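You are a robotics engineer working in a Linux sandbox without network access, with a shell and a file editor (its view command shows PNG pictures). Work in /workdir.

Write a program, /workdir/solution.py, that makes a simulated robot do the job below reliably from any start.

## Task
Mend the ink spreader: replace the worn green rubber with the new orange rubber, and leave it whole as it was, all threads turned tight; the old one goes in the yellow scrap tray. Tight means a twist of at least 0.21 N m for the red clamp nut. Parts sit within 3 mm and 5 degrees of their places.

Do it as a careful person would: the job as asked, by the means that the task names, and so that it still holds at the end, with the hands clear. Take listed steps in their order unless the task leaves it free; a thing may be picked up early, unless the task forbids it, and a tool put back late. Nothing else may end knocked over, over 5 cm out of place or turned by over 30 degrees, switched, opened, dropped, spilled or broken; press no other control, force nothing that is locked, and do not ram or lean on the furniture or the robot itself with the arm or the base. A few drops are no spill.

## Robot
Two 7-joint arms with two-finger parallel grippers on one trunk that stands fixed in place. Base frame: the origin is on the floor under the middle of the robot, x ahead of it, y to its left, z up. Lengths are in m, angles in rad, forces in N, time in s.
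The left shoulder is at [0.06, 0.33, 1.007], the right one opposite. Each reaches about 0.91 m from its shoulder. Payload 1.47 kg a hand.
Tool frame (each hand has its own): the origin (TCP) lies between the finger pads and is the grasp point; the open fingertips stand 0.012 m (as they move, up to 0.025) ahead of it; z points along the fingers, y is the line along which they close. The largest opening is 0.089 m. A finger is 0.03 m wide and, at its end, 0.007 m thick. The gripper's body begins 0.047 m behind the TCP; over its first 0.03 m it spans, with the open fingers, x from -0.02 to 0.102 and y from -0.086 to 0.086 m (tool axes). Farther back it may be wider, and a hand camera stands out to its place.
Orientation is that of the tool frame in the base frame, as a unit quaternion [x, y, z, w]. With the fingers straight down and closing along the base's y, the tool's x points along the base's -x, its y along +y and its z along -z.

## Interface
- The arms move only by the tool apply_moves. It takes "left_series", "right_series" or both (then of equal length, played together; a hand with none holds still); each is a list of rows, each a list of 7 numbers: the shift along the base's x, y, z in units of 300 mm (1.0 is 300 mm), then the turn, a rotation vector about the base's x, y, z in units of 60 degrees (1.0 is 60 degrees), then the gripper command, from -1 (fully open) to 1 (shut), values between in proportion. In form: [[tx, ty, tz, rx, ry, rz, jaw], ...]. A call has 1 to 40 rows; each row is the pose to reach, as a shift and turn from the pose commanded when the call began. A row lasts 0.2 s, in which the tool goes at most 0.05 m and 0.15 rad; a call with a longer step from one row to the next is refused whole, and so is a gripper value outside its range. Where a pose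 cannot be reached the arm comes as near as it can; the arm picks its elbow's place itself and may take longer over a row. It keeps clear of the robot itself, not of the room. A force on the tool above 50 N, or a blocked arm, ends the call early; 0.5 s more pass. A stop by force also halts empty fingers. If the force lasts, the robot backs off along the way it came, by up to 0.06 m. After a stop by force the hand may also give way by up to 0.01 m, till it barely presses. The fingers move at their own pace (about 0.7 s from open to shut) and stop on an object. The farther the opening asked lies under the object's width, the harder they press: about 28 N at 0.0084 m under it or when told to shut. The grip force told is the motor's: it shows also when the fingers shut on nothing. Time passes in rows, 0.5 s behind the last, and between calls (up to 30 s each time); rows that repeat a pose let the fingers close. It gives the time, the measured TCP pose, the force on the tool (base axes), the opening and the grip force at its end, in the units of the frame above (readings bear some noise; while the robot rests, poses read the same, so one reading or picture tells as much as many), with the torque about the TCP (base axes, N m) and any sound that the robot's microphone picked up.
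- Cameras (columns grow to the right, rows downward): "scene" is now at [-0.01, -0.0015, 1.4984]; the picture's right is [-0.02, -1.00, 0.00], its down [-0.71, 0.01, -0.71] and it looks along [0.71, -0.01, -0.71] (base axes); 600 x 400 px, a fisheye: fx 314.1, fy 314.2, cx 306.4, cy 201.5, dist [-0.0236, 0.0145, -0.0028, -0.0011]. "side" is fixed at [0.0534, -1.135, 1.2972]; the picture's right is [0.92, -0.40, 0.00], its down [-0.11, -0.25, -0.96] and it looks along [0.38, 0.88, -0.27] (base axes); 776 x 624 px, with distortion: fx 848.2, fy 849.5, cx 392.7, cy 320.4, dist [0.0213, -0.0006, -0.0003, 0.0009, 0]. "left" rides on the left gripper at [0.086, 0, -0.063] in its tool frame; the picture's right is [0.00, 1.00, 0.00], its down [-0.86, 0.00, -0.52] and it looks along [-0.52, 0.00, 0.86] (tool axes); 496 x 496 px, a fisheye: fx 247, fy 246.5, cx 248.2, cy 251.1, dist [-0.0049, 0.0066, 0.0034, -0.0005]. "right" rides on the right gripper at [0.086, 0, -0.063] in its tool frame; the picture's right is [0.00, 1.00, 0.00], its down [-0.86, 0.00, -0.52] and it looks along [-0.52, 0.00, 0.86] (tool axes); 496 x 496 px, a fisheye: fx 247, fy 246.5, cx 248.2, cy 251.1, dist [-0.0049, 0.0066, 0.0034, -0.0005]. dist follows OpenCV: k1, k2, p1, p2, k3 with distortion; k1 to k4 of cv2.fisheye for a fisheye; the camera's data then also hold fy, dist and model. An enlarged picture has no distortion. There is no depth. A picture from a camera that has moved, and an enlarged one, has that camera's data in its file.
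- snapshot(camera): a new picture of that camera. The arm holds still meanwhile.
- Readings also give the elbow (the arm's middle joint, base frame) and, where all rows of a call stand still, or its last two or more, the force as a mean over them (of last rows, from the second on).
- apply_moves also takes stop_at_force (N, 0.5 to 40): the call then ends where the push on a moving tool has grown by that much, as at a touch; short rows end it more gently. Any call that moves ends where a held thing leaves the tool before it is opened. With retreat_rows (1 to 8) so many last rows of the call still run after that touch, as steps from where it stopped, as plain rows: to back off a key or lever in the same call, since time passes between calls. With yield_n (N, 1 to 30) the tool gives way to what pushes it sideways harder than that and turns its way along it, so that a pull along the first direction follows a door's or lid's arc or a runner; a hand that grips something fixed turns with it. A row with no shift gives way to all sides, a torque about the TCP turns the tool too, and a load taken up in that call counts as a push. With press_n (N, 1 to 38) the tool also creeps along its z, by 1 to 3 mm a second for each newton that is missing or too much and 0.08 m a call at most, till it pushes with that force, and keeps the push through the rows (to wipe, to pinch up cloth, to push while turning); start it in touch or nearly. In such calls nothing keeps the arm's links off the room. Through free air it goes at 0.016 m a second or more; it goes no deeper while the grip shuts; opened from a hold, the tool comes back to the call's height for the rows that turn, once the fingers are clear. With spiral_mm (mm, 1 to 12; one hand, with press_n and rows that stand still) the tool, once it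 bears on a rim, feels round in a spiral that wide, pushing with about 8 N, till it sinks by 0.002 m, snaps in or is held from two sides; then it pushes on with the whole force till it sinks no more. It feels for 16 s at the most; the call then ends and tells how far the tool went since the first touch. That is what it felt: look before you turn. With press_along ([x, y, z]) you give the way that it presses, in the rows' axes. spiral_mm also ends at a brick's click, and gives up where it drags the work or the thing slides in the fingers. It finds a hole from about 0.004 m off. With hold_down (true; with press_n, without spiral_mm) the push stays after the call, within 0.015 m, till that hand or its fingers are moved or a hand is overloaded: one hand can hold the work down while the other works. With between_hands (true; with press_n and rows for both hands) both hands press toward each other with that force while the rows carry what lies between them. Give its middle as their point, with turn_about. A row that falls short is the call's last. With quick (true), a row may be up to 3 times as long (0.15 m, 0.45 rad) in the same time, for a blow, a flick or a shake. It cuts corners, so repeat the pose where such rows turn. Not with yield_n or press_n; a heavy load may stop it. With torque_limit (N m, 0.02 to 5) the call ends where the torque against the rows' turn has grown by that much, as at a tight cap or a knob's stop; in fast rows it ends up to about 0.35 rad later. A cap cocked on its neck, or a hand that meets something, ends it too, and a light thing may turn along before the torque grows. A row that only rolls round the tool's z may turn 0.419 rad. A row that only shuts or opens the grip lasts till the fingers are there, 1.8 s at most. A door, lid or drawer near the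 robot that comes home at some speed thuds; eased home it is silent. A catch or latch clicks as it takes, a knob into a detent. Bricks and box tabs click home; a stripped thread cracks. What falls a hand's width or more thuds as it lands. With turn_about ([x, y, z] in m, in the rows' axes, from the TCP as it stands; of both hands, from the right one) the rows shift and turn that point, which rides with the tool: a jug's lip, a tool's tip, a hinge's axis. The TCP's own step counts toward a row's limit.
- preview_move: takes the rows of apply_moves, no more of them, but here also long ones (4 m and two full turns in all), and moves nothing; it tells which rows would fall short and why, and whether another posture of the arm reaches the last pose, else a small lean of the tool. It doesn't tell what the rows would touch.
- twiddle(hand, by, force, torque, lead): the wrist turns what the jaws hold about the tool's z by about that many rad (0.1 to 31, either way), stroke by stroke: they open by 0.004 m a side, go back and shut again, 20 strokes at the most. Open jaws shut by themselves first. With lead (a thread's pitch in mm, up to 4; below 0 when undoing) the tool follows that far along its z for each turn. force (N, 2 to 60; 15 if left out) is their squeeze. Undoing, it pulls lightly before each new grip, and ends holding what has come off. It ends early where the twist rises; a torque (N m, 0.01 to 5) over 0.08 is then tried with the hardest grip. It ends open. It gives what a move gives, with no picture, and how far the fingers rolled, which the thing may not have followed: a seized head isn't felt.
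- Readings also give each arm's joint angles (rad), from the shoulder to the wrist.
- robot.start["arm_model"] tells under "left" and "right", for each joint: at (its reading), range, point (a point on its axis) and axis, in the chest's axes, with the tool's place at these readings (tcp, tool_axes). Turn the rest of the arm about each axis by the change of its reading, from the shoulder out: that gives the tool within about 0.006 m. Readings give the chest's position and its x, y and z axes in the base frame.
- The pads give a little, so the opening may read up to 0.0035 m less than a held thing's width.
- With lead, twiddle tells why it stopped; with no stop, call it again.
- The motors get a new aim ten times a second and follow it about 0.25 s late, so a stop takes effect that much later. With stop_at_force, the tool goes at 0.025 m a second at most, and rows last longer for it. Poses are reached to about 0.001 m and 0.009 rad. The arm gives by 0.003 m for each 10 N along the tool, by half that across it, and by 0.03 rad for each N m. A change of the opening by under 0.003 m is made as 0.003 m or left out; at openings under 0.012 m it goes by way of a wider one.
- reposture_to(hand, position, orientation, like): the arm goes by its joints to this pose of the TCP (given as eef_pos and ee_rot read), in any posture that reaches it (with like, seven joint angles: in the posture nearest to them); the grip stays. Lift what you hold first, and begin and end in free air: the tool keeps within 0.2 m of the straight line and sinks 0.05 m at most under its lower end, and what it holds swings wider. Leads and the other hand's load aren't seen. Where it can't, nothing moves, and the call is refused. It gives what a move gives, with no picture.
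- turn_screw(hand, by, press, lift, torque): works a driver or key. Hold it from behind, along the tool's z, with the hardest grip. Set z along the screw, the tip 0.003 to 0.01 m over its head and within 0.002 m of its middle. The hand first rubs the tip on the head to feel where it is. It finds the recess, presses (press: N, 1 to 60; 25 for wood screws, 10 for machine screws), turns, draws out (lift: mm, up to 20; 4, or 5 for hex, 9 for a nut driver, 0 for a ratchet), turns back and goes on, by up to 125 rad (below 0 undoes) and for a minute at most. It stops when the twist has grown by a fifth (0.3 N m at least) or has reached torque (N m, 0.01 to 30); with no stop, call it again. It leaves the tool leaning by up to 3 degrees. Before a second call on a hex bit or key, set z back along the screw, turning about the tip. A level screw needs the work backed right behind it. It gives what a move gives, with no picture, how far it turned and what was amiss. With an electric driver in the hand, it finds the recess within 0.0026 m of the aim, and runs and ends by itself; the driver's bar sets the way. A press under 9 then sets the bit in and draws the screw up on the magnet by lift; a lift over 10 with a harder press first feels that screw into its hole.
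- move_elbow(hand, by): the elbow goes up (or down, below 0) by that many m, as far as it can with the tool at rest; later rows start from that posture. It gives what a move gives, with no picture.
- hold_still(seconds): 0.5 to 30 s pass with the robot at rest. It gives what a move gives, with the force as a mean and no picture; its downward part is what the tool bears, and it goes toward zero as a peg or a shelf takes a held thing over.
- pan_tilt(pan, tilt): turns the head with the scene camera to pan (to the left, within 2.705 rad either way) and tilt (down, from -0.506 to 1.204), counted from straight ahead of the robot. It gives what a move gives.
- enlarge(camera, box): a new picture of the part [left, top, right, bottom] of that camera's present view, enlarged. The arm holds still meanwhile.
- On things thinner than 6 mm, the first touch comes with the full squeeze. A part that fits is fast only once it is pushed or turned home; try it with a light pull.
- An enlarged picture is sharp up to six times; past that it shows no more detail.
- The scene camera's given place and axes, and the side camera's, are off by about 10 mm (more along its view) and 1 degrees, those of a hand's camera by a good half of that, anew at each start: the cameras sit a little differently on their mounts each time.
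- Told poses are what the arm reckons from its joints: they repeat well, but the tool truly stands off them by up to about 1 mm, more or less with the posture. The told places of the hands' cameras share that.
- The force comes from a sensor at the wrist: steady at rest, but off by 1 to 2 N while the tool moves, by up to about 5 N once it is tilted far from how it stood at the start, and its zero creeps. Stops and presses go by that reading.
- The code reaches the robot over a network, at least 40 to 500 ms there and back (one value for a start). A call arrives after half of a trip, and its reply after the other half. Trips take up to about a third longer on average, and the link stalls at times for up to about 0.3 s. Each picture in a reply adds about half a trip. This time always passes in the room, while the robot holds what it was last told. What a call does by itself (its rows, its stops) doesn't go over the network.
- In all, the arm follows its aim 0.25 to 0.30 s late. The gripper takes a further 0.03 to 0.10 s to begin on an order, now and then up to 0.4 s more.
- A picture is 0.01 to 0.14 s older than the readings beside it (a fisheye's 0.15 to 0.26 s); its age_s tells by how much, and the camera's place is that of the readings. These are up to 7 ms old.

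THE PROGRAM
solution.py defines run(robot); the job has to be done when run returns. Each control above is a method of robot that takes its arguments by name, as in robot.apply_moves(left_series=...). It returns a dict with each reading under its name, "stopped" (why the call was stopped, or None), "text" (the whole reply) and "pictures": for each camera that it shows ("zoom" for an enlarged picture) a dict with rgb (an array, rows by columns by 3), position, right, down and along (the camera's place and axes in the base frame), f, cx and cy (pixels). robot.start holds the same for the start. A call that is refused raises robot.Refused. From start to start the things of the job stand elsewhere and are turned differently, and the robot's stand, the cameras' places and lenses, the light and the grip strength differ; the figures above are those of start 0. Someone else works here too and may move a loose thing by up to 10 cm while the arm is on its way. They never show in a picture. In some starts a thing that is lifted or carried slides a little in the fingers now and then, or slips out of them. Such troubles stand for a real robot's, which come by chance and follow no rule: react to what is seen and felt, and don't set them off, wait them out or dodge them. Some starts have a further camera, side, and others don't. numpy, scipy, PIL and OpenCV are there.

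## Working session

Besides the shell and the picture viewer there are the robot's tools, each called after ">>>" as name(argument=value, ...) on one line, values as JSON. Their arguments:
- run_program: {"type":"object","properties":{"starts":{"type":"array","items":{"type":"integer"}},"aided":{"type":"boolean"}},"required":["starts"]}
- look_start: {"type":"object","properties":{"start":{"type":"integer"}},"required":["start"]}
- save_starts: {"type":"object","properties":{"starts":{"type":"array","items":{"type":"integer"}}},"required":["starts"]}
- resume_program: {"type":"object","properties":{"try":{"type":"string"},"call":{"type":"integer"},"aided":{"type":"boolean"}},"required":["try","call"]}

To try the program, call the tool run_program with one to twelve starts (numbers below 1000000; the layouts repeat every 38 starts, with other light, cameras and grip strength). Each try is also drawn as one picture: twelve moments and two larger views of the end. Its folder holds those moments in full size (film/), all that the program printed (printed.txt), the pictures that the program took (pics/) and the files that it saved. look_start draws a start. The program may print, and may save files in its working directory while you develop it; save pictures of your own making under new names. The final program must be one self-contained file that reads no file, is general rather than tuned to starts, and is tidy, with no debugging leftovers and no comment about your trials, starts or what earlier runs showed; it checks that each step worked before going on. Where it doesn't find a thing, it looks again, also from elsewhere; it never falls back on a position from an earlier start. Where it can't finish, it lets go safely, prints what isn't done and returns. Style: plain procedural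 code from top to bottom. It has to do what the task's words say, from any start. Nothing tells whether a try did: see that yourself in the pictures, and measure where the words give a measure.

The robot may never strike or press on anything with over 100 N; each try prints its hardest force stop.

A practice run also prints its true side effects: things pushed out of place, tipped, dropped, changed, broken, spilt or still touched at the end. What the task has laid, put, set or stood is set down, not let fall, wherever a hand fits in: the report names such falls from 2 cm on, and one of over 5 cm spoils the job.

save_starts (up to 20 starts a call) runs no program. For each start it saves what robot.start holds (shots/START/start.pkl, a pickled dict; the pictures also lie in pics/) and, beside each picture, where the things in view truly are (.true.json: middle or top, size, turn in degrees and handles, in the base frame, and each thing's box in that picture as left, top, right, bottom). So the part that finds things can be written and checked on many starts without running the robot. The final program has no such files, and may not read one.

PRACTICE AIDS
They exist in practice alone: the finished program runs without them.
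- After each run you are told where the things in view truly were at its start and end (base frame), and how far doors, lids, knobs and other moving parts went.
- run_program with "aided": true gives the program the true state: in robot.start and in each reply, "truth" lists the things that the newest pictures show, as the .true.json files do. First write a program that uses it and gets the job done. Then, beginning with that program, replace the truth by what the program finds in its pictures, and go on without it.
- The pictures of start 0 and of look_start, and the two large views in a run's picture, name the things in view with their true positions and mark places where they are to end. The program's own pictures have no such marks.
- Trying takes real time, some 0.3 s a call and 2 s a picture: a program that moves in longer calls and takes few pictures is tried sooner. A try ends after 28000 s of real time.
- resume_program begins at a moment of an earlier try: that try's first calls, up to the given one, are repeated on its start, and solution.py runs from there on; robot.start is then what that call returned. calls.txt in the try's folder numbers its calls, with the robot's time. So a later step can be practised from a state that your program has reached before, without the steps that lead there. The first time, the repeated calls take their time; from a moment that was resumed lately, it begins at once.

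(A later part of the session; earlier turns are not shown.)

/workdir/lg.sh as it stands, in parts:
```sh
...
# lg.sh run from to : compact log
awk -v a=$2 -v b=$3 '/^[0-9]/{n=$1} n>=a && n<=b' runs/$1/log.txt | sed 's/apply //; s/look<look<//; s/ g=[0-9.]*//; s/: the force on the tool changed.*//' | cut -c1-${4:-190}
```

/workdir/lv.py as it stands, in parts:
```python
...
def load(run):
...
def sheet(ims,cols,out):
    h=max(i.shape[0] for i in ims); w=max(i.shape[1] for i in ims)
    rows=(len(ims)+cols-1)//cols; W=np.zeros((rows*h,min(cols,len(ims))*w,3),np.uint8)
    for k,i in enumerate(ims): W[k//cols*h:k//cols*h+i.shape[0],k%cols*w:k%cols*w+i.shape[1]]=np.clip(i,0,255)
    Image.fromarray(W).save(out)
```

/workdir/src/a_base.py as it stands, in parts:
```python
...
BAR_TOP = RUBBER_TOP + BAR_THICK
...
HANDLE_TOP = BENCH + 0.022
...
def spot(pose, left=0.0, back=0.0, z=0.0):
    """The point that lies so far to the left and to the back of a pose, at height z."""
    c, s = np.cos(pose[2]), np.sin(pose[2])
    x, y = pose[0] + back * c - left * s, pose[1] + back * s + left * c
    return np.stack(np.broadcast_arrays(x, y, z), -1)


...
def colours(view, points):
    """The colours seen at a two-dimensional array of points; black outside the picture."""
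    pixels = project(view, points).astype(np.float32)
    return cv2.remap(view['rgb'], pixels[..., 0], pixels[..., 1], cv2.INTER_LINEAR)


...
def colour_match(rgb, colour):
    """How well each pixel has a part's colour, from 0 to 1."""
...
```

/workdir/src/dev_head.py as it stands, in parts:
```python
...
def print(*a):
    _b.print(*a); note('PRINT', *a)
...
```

```bash
cd /workdir; sed -n 203,296p runs/022_start769/log.txt | sed 's/apply //; s/look<look<//; s/ q=\[[^]]*\]//;s/: the force on the tool changed.*//' | cut -c1-210
```

```text
## STEP take the clamp bar off 168 286.7000
169 travel<locate_holder<take_bar_off r t=287.5 p=[0.6638, -0.1055, 0.9449] yaw=-79.8 pit=0.0 F=[-0.4, 0.4, -0.1] T=[-0.07, -0.08, 0.01] w=0.048 g=0.0
170 travel<locate_holder<take_bar_off r t=288.9 p=[0.597, -0.0711, 0.9742] yaw=-80.1 pit=-0.1 F=[-0.2, 0.4, -0.2] T=[-0.06, -0.04, 0.01] w=0.0648 g=0.1
171 snaps locate_holder pic27
      truth: holder [0.625, -0.024, 0.868] -80/0; bar [0.589, -0.03, 0.871] -80/0; nut [0.663, -0.105, 0.856] -32/0
## holder [ 0.5885 -0.03    0.1745] 0.8633 [ 0.5889 -0.0312  0.1823] [1.     0.7917 1.     1.     0.7083 0.75  ]
172 travel<locate_strip<take_strip r t=291.5 p=[0.5966, -0.071, 0.9802] yaw=-79.6 pit=0.0 F=[-0.3, 0.4, 0.0] T=[-0.06, -0.06, 0.0] w=0.0648 g=0.0
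173 snaps locate_strip pic28
## see the clamp bar 0.8363 [ 0.5891 -0.0311  0.1829  0.8746  0.0011] [1.     0.7361 1.     0.9722 0.7917 0.7917]
174 travel<take_hold<take_strip r t=293.1 p=[0.6017, -0.0986, 0.9229] yaw=-79.6 pit=0.0 F=[-0.1, 0.4, 0.2] T=[-0.06, -0.03, 0.0] w=0.0401 g=0.0
175 hold_ rest<take_hold<take_strip r t=294.2 p=[0.6018, -0.0984, 0.9232] yaw=-79.6 pit=0.0 F=[-0.1, 0.5, 0.2] T=[-0.06, -0.03, 0.0] w=0.0401 g=0.1
176 take_hold<take_strip<take_bar_off r t=296.2 p=[0.6016, -0.0985, 0.8933] yaw=-79.6 pit=0.0 F=[-0.1, 0.7, 0.2] T=[-0.12, -0.05, 0.02] w=0.0401 g=0.1
177 set_jaws<take_hold<take_strip r t=297.2 p=[0.6016, -0.0985, 0.8932] yaw=-79.6 pit=0.0 F=[-0.4, 0.5, 0.2] T=[-0.08, -0.03, 0.07] w=0.0259 g=28.2
178 snaps grip_shift pic29
## grip [ 1.3496  0.1073  1.6747  1.5129 -3.1641] [0.8056 0.7639    nan 1.        nan 0.75  ]
179 take_strip<take_bar_off r t=298.3 p=[0.602, -0.0981, 0.9009] yaw=-79.6 pit=-0.2 F=[-0.2, 0.1, -0.8] T=[-0.09, -0.08, 0.01] w=0.0259 g=27.9
180 hold_ rest<pull<take_strip r t=299.4 p=[0.6019, -0.0981, 0.9] yaw=-79.6 pit=-0.2 F=[-0.4, 0.4, -1.1] T=[-0.14, -0.09, 0.0] w=0.0259 g=28.1
181 take_strip<take_bar_off r t=300.7 p=[0.6017, -0.0982, 0.9158] yaw=-79.6 pit=0.0 F=[-0.3, 0.2, 0.2] T=[-0.03, -0.07, 0.0] w=0.0 g=22.4 !! stopped in row 5 (right hand): the held thing left the tool; the comm
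## PRINT Trouble: the clamp bar slipped from the fingers.
182 set_jaws<release<let_go r t=302.0 p=[0.6017, -0.0982, 0.916] yaw=-79.6 pit=0.0 F=[-0.2, 0.2, 0.1] T=[-0.02, -0.07, 0.0] w=0.0161 g=0.0
183 release<let_go r t=303.0 p=[0.6019, -0.0984, 0.9405] yaw=-79.6 pit=0.0 F=[-0.1, 0.4, 0.2] T=[-0.05, -0.04, 0.01] w=0.0161 g=0.1
184 travel<stand_by r t=303.8 p=[0.6019, -0.0984, 0.9456] yaw=-79.6 pit=0.0 F=[-0.4, 0.4, 0.2] T=[-0.06, -0.07, 0.01] w=0.0161 g=0.0
185 travel<stand_by r t=306.4 p=[0.4396, -0.3704, 1.0295] yaw=180.0 pit=-0.1 F=[-0.1, 0.4, 0.4] T=[-0.07, -0.04, 0.0] w=0.0161 g=0.1
186 travel<locate_strip<take_strip r t=309.0 p=[0.5964, -0.0709, 0.9796] yaw=-79.6 pit=0.2 F=[-0.4, 0.3, 0.0] T=[-0.04, -0.09, 0.01] w=0.0655 g=0.1
187 snaps locate_strip pic30
## see the clamp bar 0.8412 [ 0.5893 -0.0314  0.1859  0.8741  0.0005] [1.     0.7917 1.     0.8611 0.625  0.9583]
188 travel<take_hold<take_strip r t=310.8 p=[0.6016, -0.0986, 0.9228] yaw=-79.1 pit=0.1 F=[0.0, 0.2, 0.5] T=[-0.03, -0.03, 0.01] w=0.0396 g=0.2
189 hold_ rest<take_hold<take_strip r t=311.8 p=[0.6016, -0.0985, 0.9231] yaw=-79.1 pit=0.2 F=[-0.1, 0.3, 0.2] T=[-0.04, -0.04, 0.01] w=0.0396 g=0.0
190 take_hold<take_strip<take_bar_off r t=313.8 p=[0.602, -0.0985, 0.8926] yaw=-79.1 pit=0.1 F=[0.0, 0.4, 0.3] T=[-0.05, -0.03, 0.01] w=0.0396 g=0.1
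191 set_jaws<take_hold<take_strip r t=314.8 p=[0.602, -0.0986, 0.8925] yaw=-79.1 pit=0.1 F=[0.0, 0.4, 0.3] T=[-0.09, -0.03, -0.02] w=0.0259 g=27.8
192 snaps grip_shift pic31
      truth: bar [0.589, -0.03, 0.871] -79/0
## grip [ 1.7802 -0.3268  3.084   1.7098 -2.9128] [0.8056 0.7778    nan 1.        nan 0.6667]
193 take_strip<take_bar_off r t=315.9 p=[0.6016, -0.0985, 0.8993] yaw=-79.1 pit=0.0 F=[-0.6, 0.1, -1.2] T=[-0.1, -0.11, 0.01] w=0.0259 g=28.0
194 hold_ rest<pull<take_strip r t=317.0 p=[0.6016, -0.0984, 0.8997] yaw=-79.1 pit=0.0 F=[-0.4, 0.1, -1.0] T=[-0.1, -0.1, 0.01] w=0.0259 g=27.9
195 take_strip<take_bar_off r t=318.8 p=[0.6017, -0.0988, 0.9215] yaw=-79.1 pit=0.0 F=[-0.2, 0.5, -1.1] T=[-0.15, -0.08, -0.01] w=0.0259 g=27.9
196 hold_ rest<pull<take_strip r t=319.8 p=[0.6017, -0.0988, 0.9213] yaw=-79.1 pit=0.0 F=[-0.2, 0.4, -1.1] T=[-0.13, -0.07, -0.01] w=0.0259 g=27.8
197 snaps grip_shift pic32
      truth: bar [0.589, -0.031, 0.9] -79/0
## grip [ 0.4111 -0.1277  3.5189  0.9998  3.9213] [0.7778 0.75      nan 1.        nan 0.8333]
198 carry_strip<take_strip<take_bar_off r t=321.1 p=[0.6017, -0.0988, 0.9214] yaw=-79.1 pit=0.0 F=[-0.2, 0.4, -1.1] T=[-0.14, -0.07, -0.01] w=0.0259 g=28.1
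199 carry_strip<set_strip_down<take_bar_off r t=322.7 p=[0.6602, -0.0878, 0.9209] yaw=-79.7 pit=0.1 F=[-0.2, 0.4, -0.1] T=[-0.06, -0.06, 0.01] w=0.0 g=22.7 !! stopped in row 4 (right hand): the held thing left 
## PRINT Trouble: the clamp bar slipped from the fingers.
200 set_jaws<release<let_go r t=323.5 p=[0.6602, -0.0878, 0.9211] yaw=-79.7 pit=0.1 F=[-0.2, 0.3, 0.1] T=[-0.05, -0.06, 0.0] w=0.0161 g=0.0
201 release<let_go r t=324.5 p=[0.6596, -0.0879, 0.94] yaw=-79.7 pit=0.1 F=[-0.1, 0.1, 0.4] T=[-0.03, -0.04, 0.01] w=0.0161 g=0.0
202 travel<stand_by r t=325.3 p=[0.6596, -0.0881, 0.945] yaw=-79.7 pit=0.1 F=[-0.4, 0.4, -0.3] T=[-0.06, -0.07, 0.01] w=0.0161 g=0.1
203 travel<stand_by r t=328.1 p=[0.4396, -0.3702, 1.0298] yaw=-179.9 pit=0.2 F=[-0.2, 0.3, 0.0] T=[-0.04, -0.04, 0.02] w=0.0161 g=0.1
204 travel<locate_strip<take_strip r t=330.9 p=[0.6545, -0.0595, 0.9793] yaw=-79.3 pit=0.0 F=[0.0, 0.2, 0.0] T=[-0.04, -0.03, 0.0] w=0.0655 g=0.1
205 snaps locate_strip pic33
      truth: bar [0.626, -0.025, 0.876] -73/0
## see the clamp bar 0.8139 [ 0.6262 -0.0258  0.2957  0.8798 -0.0028] [1.     0.9583 1.     1.     1.     1.    ]
206 travel<locate_strip<take_strip r t=332.4 p=[0.6377, -0.0643, 0.9845] yaw=-73.2 pit=-0.1 F=[-0.1, 0.3, 0.2] T=[-0.05, -0.05, 0.0] w=0.0655 g=0.0
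207 snaps locate_strip pic34
## see the clamp bar 0.8898 [ 0.626  -0.0256  0.296   0.8797 -0.0005] [0.9583 1.     1.     1.     1.     1.    ]
208 travel<take_hold<take_strip r t=334.0 p=[0.6459, -0.0906, 0.9285] yaw=-73.1 pit=0.0 F=[-0.1, 0.3, 0.2] T=[-0.04, -0.05, 0.0] w=0.0396 g=0.1
209 hold_ rest<take_hold<take_strip r t=335.1 p=[0.6459, -0.0905, 0.9287] yaw=-73.1 pit=0.0 F=[-0.1, 0.3, 0.2] T=[-0.04, -0.05, 0.0] w=0.0396 g=0.1
210 take_hold<take_strip<take_bar_off r t=337.1 p=[0.6458, -0.0907, 0.8979] yaw=-73.1 pit=0.0 F=[0.1, 0.1, 0.2] T=[-0.02, -0.01, 0.0] w=0.0396 g=0.2
211 set_jaws<take_hold<take_strip r t=338.2 p=[0.6458, -0.0907, 0.8983] yaw=-73.1 pit=0.0 F=[-0.1, 0.0, 0.4] T=[0.0, -0.03, 0.0] w=0.0259 g=27.8
212 snaps grip_shift pic35
## grip [-0.2684 -0.2554 -0.6383  0.5523 -1.8634] [0.8194 0.8194    nan 1.        nan 0.9583]
213 take_strip<take_bar_off r t=339.4 p=[0.6457, -0.0908, 0.9057] yaw=-73.1 pit=0.0 F=[-0.2, 0.1, -0.1] T=[-0.01, -0.05, 0.01] w=0.0211 g=2.7
## PRINT Trouble: the clamp bar slipped from the fingers.
214 set_jaws<release<let_go r t=340.6 p=[0.6456, -0.0907, 0.9057] yaw=-73.1 pit=0.0 F=[-0.2, 0.1, 0.2] T=[-0.01, -0.06, 0.01] w=0.0367 g=0.1
215 release<let_go r t=341.5 p=[0.6452, -0.0908, 0.94] yaw=-73.1 pit=0.0 F=[0.1, 0.2, 0.3] T=[-0.03, -0.02, 0.0] w=0.0367 g=0.1
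216 travel<stand_by r t=342.3 p=[0.6452, -0.091, 0.9451] yaw=-73.1 pit=0.0 F=[0.0, 0.3, 0.0] T=[-0.06, -0.03, -0.01] w=0.0367 g=0.2
217 travel<stand_by r t=344.9 p=[0.4396, -0.3703, 1.0297] yaw=-180.0 pit=0.0 F=[-0.3, 0.3, 0.2] T=[-0.04, -0.08, 0.0] w=0.0367 g=0.1
218 travel<locate_strip<take_strip r t=347.7 p=[0.6373, -0.0639, 0.9843] yaw=-73.0 pit=0.2 F=[-0.1, -0.1, -0.2] T=[0.01, -0.04, 0.01] w=0.0648 g=0.0
219 snaps locate_strip pic36
      truth: bar [0.625, -0.025, 0.876] -73/0
## see the clamp bar 0.8909 [ 0.6259 -0.0272  0.2939  0.8795 -0.0003] [1.     0.9861 1.     1.     0.9583 1.    ]
220 travel<take_hold<take_strip r t=349.3 p=[0.6453, -0.0922, 0.9281] yaw=-73.2 pit=0.1 F=[0.0, 0.4, 0.3] T=[-0.07, -0.02, 0.0] w=0.0401 g=0.0
221 hold_ rest<take_hold<take_strip r t=350.4 p=[0.6454, -0.0922, 0.9285] yaw=-73.2 pit=0.1 F=[-0.2, 0.3, 0.3] T=[-0.04, -0.03, 0.0] w=0.0401 g=0.0
222 take_hold<take_strip<take_bar_off r t=352.4 p=[0.6452, -0.0921, 0.8978] yaw=-73.2 pit=0.1 F=[-0.1, 0.2, 0.3] T=[-0.03, -0.03, 0.01] w=0.0401 g=0.0
223 set_jaws<take_hold<take_strip r t=353.6 p=[0.6451, -0.0921, 0.8981] yaw=-73.2 pit=0.1 F=[-0.2, 0.1, 0.4] T=[-0.02, -0.04, 0.01] w=0.0259 g=27.5
224 snaps grip_shift pic37
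## grip [ 1.0396 -0.497   1.4442  0.1783  2.2276] [0.7917 0.7917    nan 1.        nan 1.    ]
225 take_strip<take_bar_off r t=354.7 p=[0.6458, -0.0924, 0.904] yaw=-73.2 pit=0.0 F=[-0.2, 0.2, -1.2] T=[-0.11, -0.09, 0.0] w=0.0259 g=27.4
226 hold_ rest<pull<take_strip r t=355.8 p=[0.6457, -0.0924, 0.905] yaw=-73.2 pit=0.0 F=[-0.1, 0.1, -1.1] T=[-0.09, -0.07, 0.01] w=0.0259 g=28.0
227 take_strip<take_bar_off r t=357.4 p=[0.6455, -0.0924, 0.9211] yaw=-73.2 pit=0.0 F=[-0.3, 0.2, -1.0] T=[-0.11, -0.09, 0.0] w=0.0259 g=27.9
228 hold_ rest<pull<take_strip r t=358.4 p=[0.6455, -0.0924, 0.9213] yaw=-73.2 pit=0.0 F=[-0.3, 0.2, -1.0] T=[-0.11, -0.08, -0.01] w=0.0259 g=27.5
229 snaps grip_shift pic38
      truth: bar [0.625, -0.026, 0.899] -73/0
## grip [ 1.6367 -0.7617  2.0557  0.8885 -0.858 ] [0.8056 0.7917    nan 0.9722    nan 0.9583]
230 carry_strip<take_strip<take_bar_off r t=359.7 p=[0.6456, -0.0918, 0.9215] yaw=-73.2 pit=0.0 F=[-0.1, 0.3, -1.1] T=[-0.12, -0.06, 0.0] w=0.0259 g=27.9
231 carry_strip<set_strip_down<take_bar_off r t=360.9 p=[0.6602, -0.0871, 0.9211] yaw=-79.4 pit=0.0 F=[0.0, 0.2, -1.0] T=[-0.12, -0.05, 0.01] w=0.0259 g=28.1
232 snaps grip_shift pic39
      truth: bar [0.648, -0.019, 0.899] -80/0
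## grip [ 1.5164  0.2979 -1.7797  0.7564 -0.2793] [0.8056 0.7778    nan 1.        nan 1.    ]
233 carry_strip<set_strip_down<take_bar_off r t=362.3 p=[0.6601, -0.0869, 0.921] yaw=-79.4 pit=0.0 F=[0.0, 0.2, -1.0] T=[-0.11, -0.05, 0.01] w=0.0259 g=28.1
234 lower_to_touch<set_strip_down<take_bar_off r t=365.0 p=[0.6608, -0.087, 0.8982] yaw=-79.4 pit=0.1 F=[0.0, 0.1, 0.5] T=[-0.04, -0.01, -0.02] w=0.0259 g=27.9 !! stopped in row 11 (right hand)
## touch -0.0004
235 set_jaws<release<set_strip_down r t=366.0 p=[0.6608, -0.087, 0.8981] yaw=-79.4 pit=0.1 F=[-0.1, 0.2, 0.4] T=[-0.03, -0.04, 0.0] w=0.0415 g=0.0
236 release<set_strip_down<take_bar_off r t=367.6 p=[0.6599, -0.0867, 0.9389] yaw=-79.4 pit=0.1 F=[-0.1, 0.4, 0.4] T=[-0.07, -0.03, 0.01] w=0.0415 g=0.0
## STEP put the worn rubber in the scrap tray 236 367.6000
```

View /workdir/runs/022_start771/film.png

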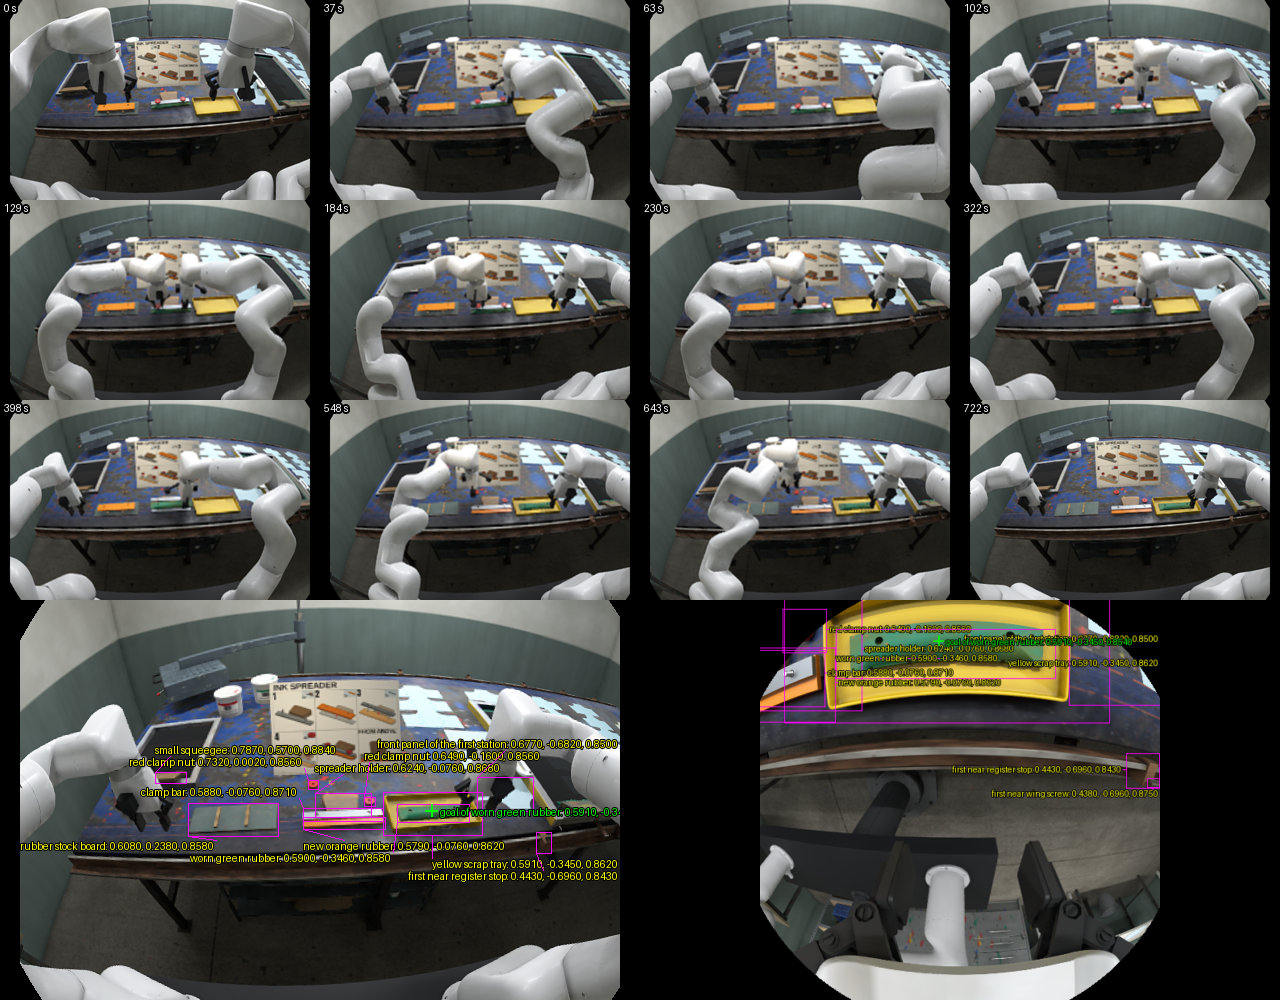

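```bash
cd /workdir; cat layouts.txt | head -50; sed -n 405,440p runs/022_start771/log.txt | sed 's/apply //; s/look<look<//; s/ g=[0-9.]*//; s/F=.*T=[^w]*//' | cut -c1-200
```

```text
0 ['scene', 'right', 'left', 'side'] [0.3619, 0.1497, 1.1498] [0.3423, -0.1886, 1.1607] [0.0, -0.0001, 1.007] [-0.016, 0.785]
     spreader holder (0.624, -0.012, 0.868) [0.22, 0.103, 0.037] -73.0
     new orange rubber (0.542, 0.289, 0.87) [0.22, 0.048, 0.009] -84.0
     clamp bar (0.589, -0.022, 0.871) [0.22, 0.026, 0.008] -73.0
     red clamp nut (0.568, 0.047, 0.881) [0.032, 0.032, 0.013] -73.0
     red clamp nut (0.61, -0.091, 0.881) [0.032, 0.032, 0.013] -73.0
     worn green rubber (0.58, -0.025, 0.862) [0.22, 0.048, 0.009] -73.0
     rubber stock board (0.542, 0.289, 0.858) [0.26, 0.1, 0.016] -84.0
     yellow scrap tray (0.552, -0.3, 0.862) [0.28, 0.13, 0.025] -90.0
1 ['scene', 'right', 'left', 'side'] [0.3923, 0.2457, 1.1068] [0.3565, -0.1624, 1.146] [0.0, -0.0002, 1.0071] [-0.014, 0.944]
     spreader holder (0.657, 0.029, 0.868) [0.22, 0.103, 0.037] -121.0
     new orange rubber (0.612, 0.339, 0.87) [0.22, 0.048, 0.009] -103.0
     clamp bar (0.626, 0.047, 0.871) [0.22, 0.026, 0.008] -121.0
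     red clamp nut (0.662, 0.109, 0.881) [0.032, 0.032, 0.013] -121.0
     red clamp nut (0.589, -0.015, 0.881) [0.032, 0.032, 0.013] -121.0
     worn green rubber (0.618, 0.052, 0.862) [0.22, 0.048, 0.009] -121.0
     rubber stock board (0.612, 0.339, 0.858) [0.26, 0.1, 0.016] -103.0
     yellow scrap tray (0.602, -0.25, 0.862) [0.28, 0.13, 0.025] -90.0
2 ['scene', 'right', 'left', 'side'] [0.3212, 0.2241, 1.1826] [0.3829, -0.0822, 1.1483] [0.0001, -0.0001, 1.0072] [0.127, 0.794]
     spreader holder (0.612, 0.074, 0.868) [0.22, 0.103, 0.037] -97.0
     new orange rubber (0.594, 0.377, 0.87) [0.22, 0.048, 0.009] -108.0
     clamp bar (0.576, 0.078, 0.871) [0.22, 0.026, 0.008] -97.0
     red clamp nut (0.585, 0.15, 0.881) [0.032, 0.032, 0.013] -97.0
     red clamp nut (0.567, 0.007, 0.881) [0.032, 0.032, 0.013] -97.0
     worn green rubber (0.567, 0.08, 0.862) [0.22, 0.048, 0.009] -97.0
     yellow scrap tray (0.602, -0.2, 0.862) [0.28, 0.13, 0.025] -90.0
3 ['scene', 'right', 'left', 'side'] [0.344, 0.1874, 1.1456] [0.3814, -0.0902, 1.0968] [0.0, -0.0001, 1.0069] [0.03, 0.742]
     spreader holder (0.689, 0.04, 0.868) [0.22, 0.103, 0.037] -121.0
     new orange rubber (0.603, 0.332, 0.87) [0.22, 0.048, 0.009] -85.0
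     clamp bar (0.658, 0.058, 0.871) [0.22, 0.026, 0.008] -121.0
     red clamp nut (0.695, 0.12, 0.881) [0.032, 0.032, 0.013] -121.0
     red clamp nut (0.621, -0.004, 0.881) [0.032, 0.032, 0.013] -121.0
     worn green rubber (0.65, 0.063, 0.862) [0.22, 0.048, 0.009] -121.0
     yellow scrap tray (0.602, -0.25, 0.862) [0.28, 0.13, 0.025] -90.0
     rubber stock board (0.603, 0.332, 0.858) [0.26, 0.1, 0.016] -85.0
4 ['scene', 'right', 'left', 'side'] [0.375, 0.113, 1.1779] [0.3295, -0.2111, 1.1819] [0.0, -0.0, 1.0071] [-0.003, 0.932]
     spreader holder (0.588, -0.109, 0.868) [0.22, 0.103, 0.037] -100.0
     new orange rubber (0.562, 0.191, 0.87) [0.22, 0.048, 0.009] -94.0
     clamp bar (0.552, -0.102, 0.871) [0.22, 0.026, 0.008] -100.0
     red clamp nut (0.564, -0.031, 0.881) [0.032, 0.032, 0.013] -100.0
     red clamp nut (0.54, -0.173, 0.881) [0.032, 0.032, 0.013] -100.0
     worn green rubber (0.543, -0.101, 0.862) [0.22, 0.048, 0.009] -100.0
     rubber stock board (0.562, 0.191, 0.858) [0.26, 0.1, 0.016] -94.0
     yellow scrap tray (0.547, -0.393, 0.862) [0.28, 0.13, 0.025] -94.0
5 ['scene', 'right', 'left', 'side'] [0.3811, 0.0894, 1.1757] [0.3328, -0.2067, 1.1795] [-0.0, -0.0001, 1.007] [-0.169, 0.827]
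     spreader holder (0.554, -0.065, 0.868) [0.22, 0.103, 0.037] -103.0
     new orange rubber (0.552, 0.229, 0.87) [0.22, 0.048, 0.009] -90.0
     clamp bar (0.519, -0.057, 0.871) [0.22, 0.026, 0.008] -103.0
     red clamp nut (0.536, 0.013, 0.881) [0.032, 0.032, 0.013] -103.0
     red clamp nut (0.502, -0.127, 0.881) [0.032, 0.032, 0.013] -103.0
## seat at 0.8917
305 work_down<lay_on_studs<put_strip_on l t=530.9 p=[0.5874, -0.0078, 0.8919] yaw=89.9 pit=0.1 w=0.0259 q=[0.3, 0.6, 0.4, 1.4, -0.2, 1.1, -0.9]
306 set_jaws<release<work_down l t=532.4 p=[0.5872, -0.0076, 0.8906] yaw=90.0 pit=0.1 w=0.0414 q=[0.3, 0.6, 0.4, 1.4, -0.2, 1.1, -0.9]
307 release<work_down<lay_on_studs l t=533.8 p=[0.5874, -0.0071, 0.9397] yaw=90.0 pit=0.2 w=0.0414 q=[0.3, 0.6, 0.4, 1.3, -0.2, 1.2, -0.9]
308 travel<is_seated<put_strip_on l t=534.8 p=[0.5873, -0.0072, 0.9447] yaw=90.0 pit=0.1 w=0.0414 q=[0.3, 0.6, 0.4, 1.3, -0.2, 1.3, -0.9]
309 travel<is_seated<put_strip_on l t=536.4 p=[0.5873, -0.0355, 0.979] yaw=89.9 pit=0.1 w=0.0648 q=[0.4, 0.7, 0.4, 1.1, -0.2, 1.4, -0.8]
310 snaps is_seated pic62
      truth: holder [0.624, -0.076, 0.868] -90/0; bar [0.588, -0.076, 0.871] -90/0
## laid [-0.2532 -0.1854 -4.1513 -0.0651 -1.2944] 0.8450 [1.     0.4722 1.     1.     0.7917 0.8333]
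## STEP put the left nut on 310 536.4000
311 travel<locate_holder<put_nut_on l t=538.4 p=[0.5872, -0.0356, 0.9738] yaw=90.0 pit=0.1 w=0.0648 q=[0.4, 0.7, 0.4, 1.1, -0.2, 1.4, -0.8]
312 snaps locate_holder pic63
## holder [ 0.5871 -0.0776  0.    ] 0.8838 [ 0.5867 -0.0762 -0.0058] [1.     0.5417 0.9722 1.     0.8333 0.8333]
313 travel<locate_nut<pick_up_nut l t=541.9 p=[0.6489, 0.0703, 0.924] yaw=90.0 pit=0.1 w=0.0448 q=[0.2, 0.7, 0.4, 1.2, -0.2, 1.3, -1.0]
314 snaps locate_nut pic64
      truth: nut [0.732, 0.002, 0.856] -173/0
315 travel<locate_nut<pick_up_nut l t=543.9 p=[0.7066, 0.0717, 0.9238] yaw=89.9 pit=0.1 w=0.0448 q=[0.3, 1.0, 0.3, 0.7, -0.3, 1.5, -1.1]
316 snaps locate_nut pic65
317 travel<locate_nut<pick_up_nut l t=545.9 p=[0.6855, 0.0244, 0.9244] yaw=89.9 pit=0.1 w=0.0448 q=[0.3, 1.0, 0.3, 0.7, -0.3, 1.5, -1.0]
318 snaps locate_nut pic66
## nut [-0.0564 -0.0546  0.7596]
319 travel<take_hold<grip_nut l t=547.9 p=[0.6894, 0.0226, 0.9067] yaw=89.9 pit=0.1 w=0.0448 q=[0.3, 1.0, 0.3, 0.7, -0.3, 1.5, -1.0]
320 set_jaws<release<pick_up_nut l t=549.1 p=[0.6894, 0.0226, 0.9069] yaw=89.9 pit=0.1 w=0.0607 q=[0.3, 1.0, 0.3, 0.7, -0.3, 1.5, -1.0]
321 release<pick_up_nut<put_nut_on l t=550.9 p=[0.6818, 0.0266, 0.9385] yaw=90.0 pit=0.1 w=0.0607 q=[0.3, 1.0, 0.3, 0.7, -0.3, 1.5, -1.0]
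322 travel<take_hold<grip_nut l t=554.1 p=[0.6899, 0.022, 0.9063] yaw=179.9 pit=0.1 w=0.0448 q=[0.4, 1.0, 0.1, 0.7, -0.1, 1.4, 0.5]
323 set_jaws<release<pick_up_nut l t=555.4 p=[0.6898, 0.022, 0.9062] yaw=179.9 pit=0.0 w=0.0607 q=[0.4, 1.0, 0.1, 0.7, -0.1, 1.4, 0.5]
324 release<pick_up_nut<put_nut_on l t=557.2 p=[0.6818, 0.0265, 0.9377] yaw=179.9 pit=0.0 w=0.0607 q=[0.4, 0.9, 0.1, 0.7, -0.1, 1.5, 0.5]
325 travel<take_hold<grip_nut l t=559.8 p=[0.689, 0.0219, 0.9068] yaw=135.1 pit=0.1 w=0.0448 q=[0.4, 1.0, 0.2, 0.7, -0.2, 1.4, -0.3]
326 set_jaws<release<pick_up_nut l t=561.0 p=[0.689, 0.0219, 0.9065] yaw=135.1 pit=0.0 w=0.0607 q=[0.4, 1.0, 0.2, 0.7, -0.2, 1.4, -0.3]
327 release<pick_up_nut<put_nut_on l t=562.9 p=[0.6816, 0.0258, 0.9379] yaw=135.1 pit=0.0 w=0.0607 q=[0.4, 1.0, 0.2, 0.7, -0.2, 1.5, -0.3]
328 travel<take_hold<grip_nut l t=565.3 p=[0.6893, 0.022, 0.9052] yaw=-135.0 pit=-0.1 w=0.0448 q=[0.5, 1.0, -0.0, 0.7, 0.0, 1.4, 1.2]
329 set_jaws<release<pick_up_nut l t=567.3 p=[0.6892, 0.0219, 0.9072] yaw=-135.0 pit=-0.1 w=0.0607 q=[0.5, 1.0, -0.0, 0.7, 0.0, 1.4, 1.2]
330 release<pick_up_nut<put_nut_on l t=569.1 p=[0.6819, 0.0263, 0.9375] yaw=-135.0 pit=-0.1 w=0.0607 q=[0.5, 0.9, -0.0, 0.7, 0.0, 1.5, 1.2]
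## PRINT Trouble: the left nut cannot be gripped.
331 set_jaws<release<let_go l t=570.9 p=[0.6818, 0.0263, 0.9392] yaw=-135.0 pit=-0.1 w=0.077 q=[0.5, 0.9, -0.0, 0.7, 0.0, 1.5, 1.2]
332 release<let_go l t=571.9 p=[0.6818, 0.0264, 0.9417] yaw=-135.0 pit=-0.1 w=0.077 q=[0.5, 1.0, -0.0, 0.7, 0.0, 1.5, 1.2]
```

```bash
cd /workdir; n=$(grep -n 'PRINT Trouble' runs/020_start792/log.txt | head -1 | cut -d: -f1); sed -n "$((n-32)),$((n+14))p" runs/020_start792/log.txt | sed 's/apply //; s/look<look<//; s/ g=[0-9.]*//;s/: the force on the tool changed.*//' | cut -c1-200
```

```text
## in tray [0.0245 0.1115 0.    ] [ 0.6625 -0.3534  0.0003  0.8629 -0.0018]
## STEP put the new rubber on 230 370.8000
231 travel<stand_by<put_strip_on r t=373.6 p=[0.4394, -0.3694, 1.0298] yaw=-179.9 pit=0.0 F=[-0.2, 0.2, -0.2] T=[-0.06, -0.01, 0.0] w=0.0648 q7=-0.604
232 travel<survey<put_strip_on l t=376.6 p=[0.5396, 0.1798, 1.0993] yaw=8.1 pit=-0.1 F=[0.1, 0.2, -0.1] T=[-0.03, 0.03, 0.0] w=0.0889 q7=-2.69
233 snaps survey pic42
## stock [0.679  0.217  0.0436 0.875  0.    ] 0.9057
234 travel<locate_holder<put_strip_on l t=380.4 p=[0.5838, -0.0404, 0.9749] yaw=91.1 pit=-0.1 F=[-0.1, -0.1, -0.2] T=[0.01, -0.01, 0.0] w=0.0648 q7=-0.911
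235 snaps locate_holder pic43
## holder [ 0.5827 -0.0798  0.0349] 0.8638 [ 0.5834 -0.0796  0.0283] [1.     0.9583 1.     1.     0.3333 0.2083]
236 travel<locate_strip<take_strip l t=384.5 p=[0.6766, 0.2573, 0.9797] yaw=92.1 pit=-0.2 F=[-0.1, -0.1, -0.3] T=[0.01, -0.01, 0.0] w=0.0648 q7=-1.419
237 snaps locate_strip pic44
## see the new rubber 0.9008 [ 0.6775  0.2175  0.0375  0.8745 -0.0021] [1.     1.     1.     1.     1.     0.9583]
238 travel<take_hold<take_strip l t=386.2 p=[0.6656, 0.2856, 0.9199] yaw=91.8 pit=-0.2 F=[0.0, 0.1, -0.1] T=[-0.01, 0.02, 0.0] w=0.0619 q7=-1.471
239 hold_ rest<take_hold<take_strip l t=387.3 p=[0.6657, 0.2854, 0.9201] yaw=91.8 pit=-0.2 F=[0.0, 0.1, -0.2] T=[-0.03, 0.02, 0.0] w=0.0619 q7=-1.471
240 take_hold<take_strip<put_strip_on l t=389.3 p=[0.6656, 0.2855, 0.8894] yaw=91.8 pit=-0.2 F=[0.0, 0.0, -0.1] T=[0.0, 0.02, 0.01] w=0.0619 q7=-1.487
241 set_jaws<take_hold<take_strip l t=390.9 p=[0.6656, 0.2854, 0.8898] yaw=91.6 pit=-0.2 F=[-0.1, 0.1, -0.1] T=[-0.02, 0.0, 0.0] w=0.0469 q7=-1.487
242 snaps grip_shift pic45
      truth: new [0.668, 0.218, 0.87] -87/0; board [0.668, 0.218, 0.858] -87/0
## grip [ 1.2108 -0.2078  1.867  -0.2549  4.1867] [0.7639 0.75   1.        nan 1.        nan]
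243 take_strip<put_strip_on l t=392.1 p=[0.6649, 0.2852, 0.8968] yaw=91.6 pit=-0.3 F=[0.1, 0.1, -1.1] T=[0.06, 0.04, 0.0] w=0.0469 q7=-1.484
244 hold_ rest<pull<take_strip l t=393.2 p=[0.665, 0.2852, 0.8965] yaw=91.6 pit=-0.3 F=[0.1, 0.1, -1.2] T=[0.05, 0.03, 0.0] w=0.0469 q7=-1.485
245 take_strip<put_strip_on l t=395.1 p=[0.6652, 0.2855, 0.9193] yaw=91.8 pit=-0.3 F=[0.0, 0.0, -1.2] T=[0.07, 0.01, 0.0] w=0.0469 q7=-1.484
246 hold_ rest<pull<take_strip l t=396.2 p=[0.6653, 0.2855, 0.9194] yaw=91.6 pit=-0.3 F=[0.0, 0.0, -1.1] T=[0.08, 0.01, 0.0] w=0.0465 q7=-1.484
247 snaps grip_shift pic46
      truth: new [0.668, 0.218, 0.9] -87/0
## grip [ 1.0444 -0.1486  1.6885 -0.0295  2.1969] [0.7639 0.75   1.        nan 1.        nan]
248 carry_strip<take_strip<put_strip_on l t=397.6 p=[0.6653, 0.2855, 0.9189] yaw=91.1 pit=-0.3 F=[0.1, 0.0, -1.3] T=[0.06, 0.03, 0.0] w=0.0465 q7=-1.491
249 carry_strip<locate_studs<lay_on_studs l t=400.9 p=[0.5309, -0.0127, 0.9191] yaw=90.6 pit=-0.6 F=[0.0, 0.0, -1.2] T=[0.06, 0.0, 0.0] w=0.0465 q7=-0.888
250 snaps locate_studs pic47
      truth: holder [0.6, -0.087, 0.868] -70/0; new [0.532, -0.08, 0.894] -89/5; bar [0.624, -0.078, 0.876] -71/0
251 enlar see_stud pic48
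## stud [-3.7 -3.3  0. ] 0.1598
## PRINT Trouble: a stud is not to be seen.
252 let_go l t=402.1 p=[0.5308, -0.0124, 0.9217] yaw=90.6 pit=-0.1 F=[0.1, -0.1, -1.3] T=[0.08, 0.02, 0.0] w=0.0465 q7=-0.892
253 let_go l t=405.3 p=[0.6659, 0.2853, 0.9215] yaw=91.8 pit=-0.4 F=[0.0, 0.0, -1.3] T=[0.07, 0.02, 0.0] w=0.0465 q7=-1.477
254 lower_to_touch<let_go l t=407.8 p=[0.666, 0.2844, 0.8993] yaw=91.8 pit=-0.2 F=[0.0, -0.1, -1.2] T=[0.08, 0.02, 0.0] w=0.0465 q7=-1.475 !! stopped in row 10 (left hand)
255 lower_to_touch<let_go l t=409.0 p=[0.6664, 0.2846, 0.8988] yaw=91.8 pit=-0.2 F=[-0.1, -0.3, -0.2] T=[-0.04, 0.05, 0.0] w=0.0465 q7=-1.478 !! stopped in row 3 (left hand)
## touch 0.0087
256 set_jaws<release<let_go l t=410.1 p=[0.6654, 0.2851, 0.8989] yaw=91.7 pit=-0.2 F=[0.1, -0.2, -0.1] T=[0.02, 0.03, 0.0] w=0.0626 q7=-1.478
257 release<let_go l t=410.9 p=[0.6651, 0.285, 0.9381] yaw=91.7 pit=-0.2 F=[-0.3, -0.2, -1.4] T=[0.03, -0.01, 0.0] w=0.0626 q7=-1.477
258 travel<locate_holder<put_strip_on l t=411.7 p=[0.6657, 0.2848, 0.9447] yaw=91.7 pit=-0.2 F=[-0.1, 0.1, -0.2] T=[-0.02, -0.01, 0.0] w=0.0626 q7=-1.477
259 travel<locate_holder<put_strip_on l t=414.4 p=[0.5824, -0.0397, 0.9748] yaw=91.3 pit=0.2 F=[-0.1, 0.0, -0.2] T=[0.0, 0.0, 0.0] w=0.0661 q7=-0.897
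260 snaps locate_holder pic49
      truth: new [0.668, 0.218, 0.87] -88/0
## holder [ 0.5654 -0.1006  0.3491] 0.8668 [ 0.5658 -0.0997  0.3421] [1.     1.     1.     1.     0.6667 0.5417]
261 travel<locate_holder<put_strip_on l t=417.6 p=[0.5523, -0.0618, 0.9739] yaw=109.6 pit=0.2 F=[0.2, 0.1, -0.1] T=[-0.02, 0.04, 0.0] w=0.0661 q7=-0.536
262 snaps locate_holder pic50
```

```bash
cd /workdir; cat > t22.py <<'E'
import pickle,glob,numpy as np,re
for r in sorted(glob.glob('runs/019*')+glob.glob('runs/020*')+glob.glob('runs/022*')):
    v=pickle.load(open(r+'/views.pkl','rb')); last={}
    for x in v:
        for t in x['truth'] or []:
            n=t['name']
            if n in('spreader holder','yellow scrap tray','rubber stock board','spreader leaflet') or (n=='new orange rubber' and t['centre'][2]<0.872 and t['centre'][2]>0.868):
                c=np.array(t['centre']);
                if n in last and (np.linalg.norm(c-last[n][0])>0.012 or abs(t['yaw']-last[n][1])>6) and 'slide' not in x['who']:
                    print(r,x['call'],x['who'],n,last[n],c,t['yaw'])
                last[n]=(c,t['yaw'],x['call'])
E
python3 t22.py | awk '$2>45' | cut -c1-220
```

```text
runs/019_start768 578 look<look<locate_holder spreader holder (array([ 0.612, -0.084,  0.868]), -88.0, 568) [ 0.699 -0.09   0.868] -96.0
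runs/019_start776 540 look<look<locate_holder spreader holder (array([ 0.635, -0.053,  0.868]), -91.0, 530) [ 0.67  -0.082  0.868] -140.0
runs/019_start781 561 look<look<locate_holder spreader holder (array([ 0.63 , -0.072,  0.868]), -88.0, 551) [ 0.705 -0.053  0.868] -58.0
runs/020_start763 534 look<look<locate_holder spreader holder (array([0.633, 0.055, 0.868]), -93.0, 524) [0.689 0.039 0.868] -121.0
runs/020_start770 598 look<look<locate_holder spreader holder (array([0.646, 0.034, 0.868]), -90.0, 588) [0.663 0.037 0.868] -82.0
runs/020_start780 543 look<look<locate_holder spreader holder (array([0.613, 0.089, 0.868]), -92.0, 533) [0.652 0.096 0.868] -81.0
runs/020_start784 537 look<look<locate_holder spreader holder (array([0.611, 0.093, 0.868]), -91.0, 527) [0.727 0.089 0.868] -97.0
runs/020_start792 250 look<look<locate_studs spreader holder (array([ 0.62 , -0.078,  0.868]), -88.0, 247) [ 0.6   -0.087  0.868] -70.0
runs/020_start792 566 look<look<locate_holder spreader holder (array([ 0.608, -0.09 ,  0.868]), -77.0, 556) [ 0.628 -0.083  0.868] -93.0
runs/022_start761 724 look<look<locate_holder spreader holder (array([0.634, 0.049, 0.868]), -90.0, 714) [0.657 0.03  0.868] -120.0
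```

```bash
cd /workdir; cat S.py lv.py; ls runs/022_start761/pics | head -30; for r in runs/019* runs/020* runs/022*; do echo $r $(grep '## holder' $r/log.txt | awk '{gsub(/\[[^]]*\]/,""); printf "%.2f ", $3}' | cut -c1-150); done
```

```text
# load the sources as a module, with note printing
import numpy as np
QUIET=[False]
def note(*a):
    if not QUIET[0]: print('##',*[np.array2string(x,precision=4,suppress_small=True) if isinstance(x,np.ndarray) else (f'{x:.4f}' if isinstance(x,float) else str(x)) for x in a])
for _f in 'a_base a_edges b_prep c_strips d_nuts e_main'.split():
    exec(compile(open(f'/workdir/src/{_f}.py').read(),f'src/{_f}.py','exec'))
import pickle, glob, os, numpy as np, cv2
from PIL import Image, ImageDraw
def load(run):
    vs = pickle.load(open(f'runs/{run}/views.pkl','rb'))
    fs = sorted([f for f in glob.glob(f'runs/{run}/pics/*.png') if not os.path.basename(f).startswith('000_')], key=lambda f:int(os.path.basename(f).split('_')[0]))
    fs = fs[len(fs)-len(vs):] if len(fs) > len(vs) else fs
    assert len(fs)==len(vs), (len(fs), len(vs))
    for v,f in zip(vs,fs):
        v['file']=f; 
        if run.startswith('009') and v.get('dist') is not None: pass
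        v['rgb']=np.asarray(Image.open(f).convert('RGB'),np.float32)
    return vs
def tp(v,name,off=0.0):
    t=[t for t in (v.get('truth') or []) if t['name']==name]
    if not t: return None
    t=t[0]; y=np.radians(t['yaw']+90)
    return np.array([t['centre'][0]+off*np.cos(y),t['centre'][1]+off*np.sin(y),y]), t['centre'][2]
def sheet(ims,cols,out):
    h=max(i.shape[0] for i in ims); w=max(i.shape[1] for i in ims)
    rows=(len(ims)+cols-1)//cols; W=np.zeros((rows*h,min(cols,len(ims))*w,3),np.uint8)
    for k,i in enumerate(ims): W[k//cols*h:k//cols*h+i.shape[0],k%cols*w:k%cols*w+i.shape[1]]=np.clip(i,0,255)
    Image.fromarray(W).save(out)
000_left.json
000_left.png
000_right.json
000_right.png
000_scene.json
000_scene.png
000_side.json
000_side.png
005_right.json
005_right.png
007_right.json
007_right.png
010_right.json
010_right.png
012_right.json
012_right.png
014_right.json
014_right.png
017_right.json
017_right.png
019_right.json
019_right.png
022_right.json
022_right.png
024_right.json
024_right.png
037_right.json
037_right.png
039_right.json
039_right.png
runs/019_start768 0.73 0.74 0.74 0.74 0.75 0.74 0.74 0.78 0.87 0.87 0.88 0.87 0.80 0.73 0.73 0.73 0.73 0.73 0.73
runs/019_start776 0.74 0.74 0.74 0.74 0.76 0.74 0.76 0.78 0.87 0.86 0.88 0.88 0.81 0.72 0.73 0.74 0.73 0.73 0.72
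runs/019_start781 0.72 0.72 0.75 0.75 0.74 0.74 0.73 0.78 0.87 0.87 0.89 0.88 0.82 0.73 0.73 0.73 0.73 0.72 0.73
runs/019_start794 0.74 0.74 0.74 0.74 0.75 0.79 0.90 0.86 0.88 0.88 0.85 0.74 0.73 0.73 0.73
runs/020_start761 0.74 0.74 0.75 0.75 0.51 0.48 0.48 0.51 0.45 0.50 0.65 0.50 0.48 0.48 0.50 0.45 0.51 0.65 0.51 0.48 0.48 0.50 0.45 0.50 0.65 0.50 0.47 0.48 0.51 0.45
runs/020_start763 0.70 0.70 0.70 0.71 0.74 0.70 0.74 0.76 0.84 0.86 0.88 0.86 0.78 0.70 0.69 0.72 0.69 0.70 0.70
runs/020_start764 0.74 0.74 0.75 0.74 0.74 0.79 0.87 0.88 0.89 0.88 0.82 0.73 0.75 0.74 0.74
runs/020_start767 0.66 0.66 0.68 0.67 0.68 0.72 0.82 0.87 0.85 0.81 0.77 0.65 0.65 0.67 0.66
runs/020_start770 0.74 0.74 0.75 0.75 0.75 0.75 0.74 0.79 0.88 0.86 0.88 0.88 0.87 0.82 0.74 0.75 0.74 0.74 0.73 0.72
runs/020_start773 0.73 0.73 0.73 0.73 0.73 0.78 0.86 0.85 0.88 0.86 0.79 0.70 0.72 0.72 0.71
runs/020_start779 0.71 0.71 0.73 0.72 0.71 0.77 0.88 0.86 0.86 0.85 0.81 0.72 0.73 0.71 0.71
runs/020_start780 0.73 0.74 0.74 0.75 0.75 0.74 0.74 0.79 0.87 0.88 0.90 0.87 0.83 0.72 0.74 0.73 0.73 0.73 0.73
runs/020_start784 0.74 0.74 0.74 0.73 0.75 0.75 0.73 0.80 0.87 0.86 0.88 0.88 0.82 0.74 0.74 0.74 0.74 0.73 0.73
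runs/020_start789 0.73 0.73 0.72 0.72 0.73 0.77 0.86 0.86 0.87 0.86 0.81 0.71 0.72 0.72 0.72
runs/020_start792 0.73 0.73 0.73 0.74 0.75 0.74 0.75 0.79 0.87 0.86 0.87 0.86 0.86 0.86 0.82 0.71 0.73 0.71 0.73 0.74 0.74
runs/020_start797 0.72 0.73 0.74 0.73 0.74 0.80 0.89 0.87 0.83 0.89 0.81 0.72 0.72 0.73 0.73
runs/022_start761 0.74 0.74 0.75 0.75 0.51 0.48 0.48 0.50 0.45 0.50 0.64 0.51 0.47 0.47 0.50 0.45 0.51 0.64 0.50 0.49 0.47 0.49 0.45 0.50 0.64 0.51 0.48 0.47 0.50 0.45
runs/022_start762 0.73 0.73 0.73 0.73 0.73 0.78 0.88 0.85 0.88 0.88 0.82 0.82 0.74 0.73 0.73 0.73
runs/022_start765 0.73 0.73 0.73 0.73 0.73 0.79 0.87 0.87 0.89 0.88 0.81 0.73 0.73 0.72 0.73
runs/022_start766 0.73 0.73 0.73 0.73 0.73 0.79 0.88 0.85 0.87 0.86 0.82 0.73 0.73 0.73 0.73
runs/022_start769 0.73 0.73 0.73 0.73 0.73 0.78 0.86 0.86 0.86 0.86 0.81 0.73 0.74 0.72 0.73
runs/022_start771 0.74 0.74 0.73 0.74 0.75 0.73 0.75 0.78 0.87 0.88 0.90 0.88 0.89 0.89 0.89 0.89
runs/022_start772 0.75 0.75 0.73 0.75 0.73 0.79 0.88 0.86 0.89 0.88 0.83 0.73 0.74 0.73 0.75
runs/022_start774 0.73 0.73 0.74 0.72 0.74 0.78 0.88 0.87 0.88 0.87 0.82 0.73 0.74 0.75 0.74
runs/022_start775 0.74 0.74 0.74 0.74 0.74 0.79 0.88 0.86 0.88 0.89 0.82 0.73 0.74 0.71 0.74
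runs/022_start777 0.74 0.74 0.73 0.74 0.74 0.79 0.88 0.86 0.88 0.88 0.82 0.74 0.73 0.73 0.74
runs/022_start778 0.72 0.72 0.73 0.73 0.72 0.78 0.87 0.86 0.88 0.87 0.81 0.73 0.73 0.71 0.71
runs/022_start782 0.74 0.74 0.75 0.73 0.74 0.79 0.88 0.86 0.87 0.87 0.82 0.74 0.73 0.73 0.73
```

```bash
cd /workdir; cat > t23.py <<'E'
from S import *; from lv import *
vs=load('022_start761')
ims=[]
for k in (9,17,23):
    v=vs[k]; ims.append(v['rgb'])
for k in (9,17,23):
    v=vs[k]; m=colour_match(v['rgb'],'wood'); ims.append(np.stack([m*255]*3,-1))
    pose=np.array([0.606,0.048,-0.015])
    g=spot(pose,*np.mgrid[-0.04:0.04:9j,0.025:0.04:4j],HANDLE_TOP); print(k,v['hand'],colours(v,g).mean((0,1)))
    g=spot(pose,*np.mgrid[-0.04:0.04:9j,-0.008:0.008:4j],BAR_TOP); print('  bar',colours(v,g).mean((0,1)))
sheet(ims,3,'viz/a.png')
E
python3 t23.py
```

```text
9 right [200.00165 180.39421 162.02423]
  bar [194.68579 208.61331 224.22957]
17 left [174.45999 171.05043 162.01476]
  bar [156.65147 182.06947 205.01733]
23 left [153.2433  146.61716 131.67557]
  bar [126.13688 146.7296  165.25485]
```

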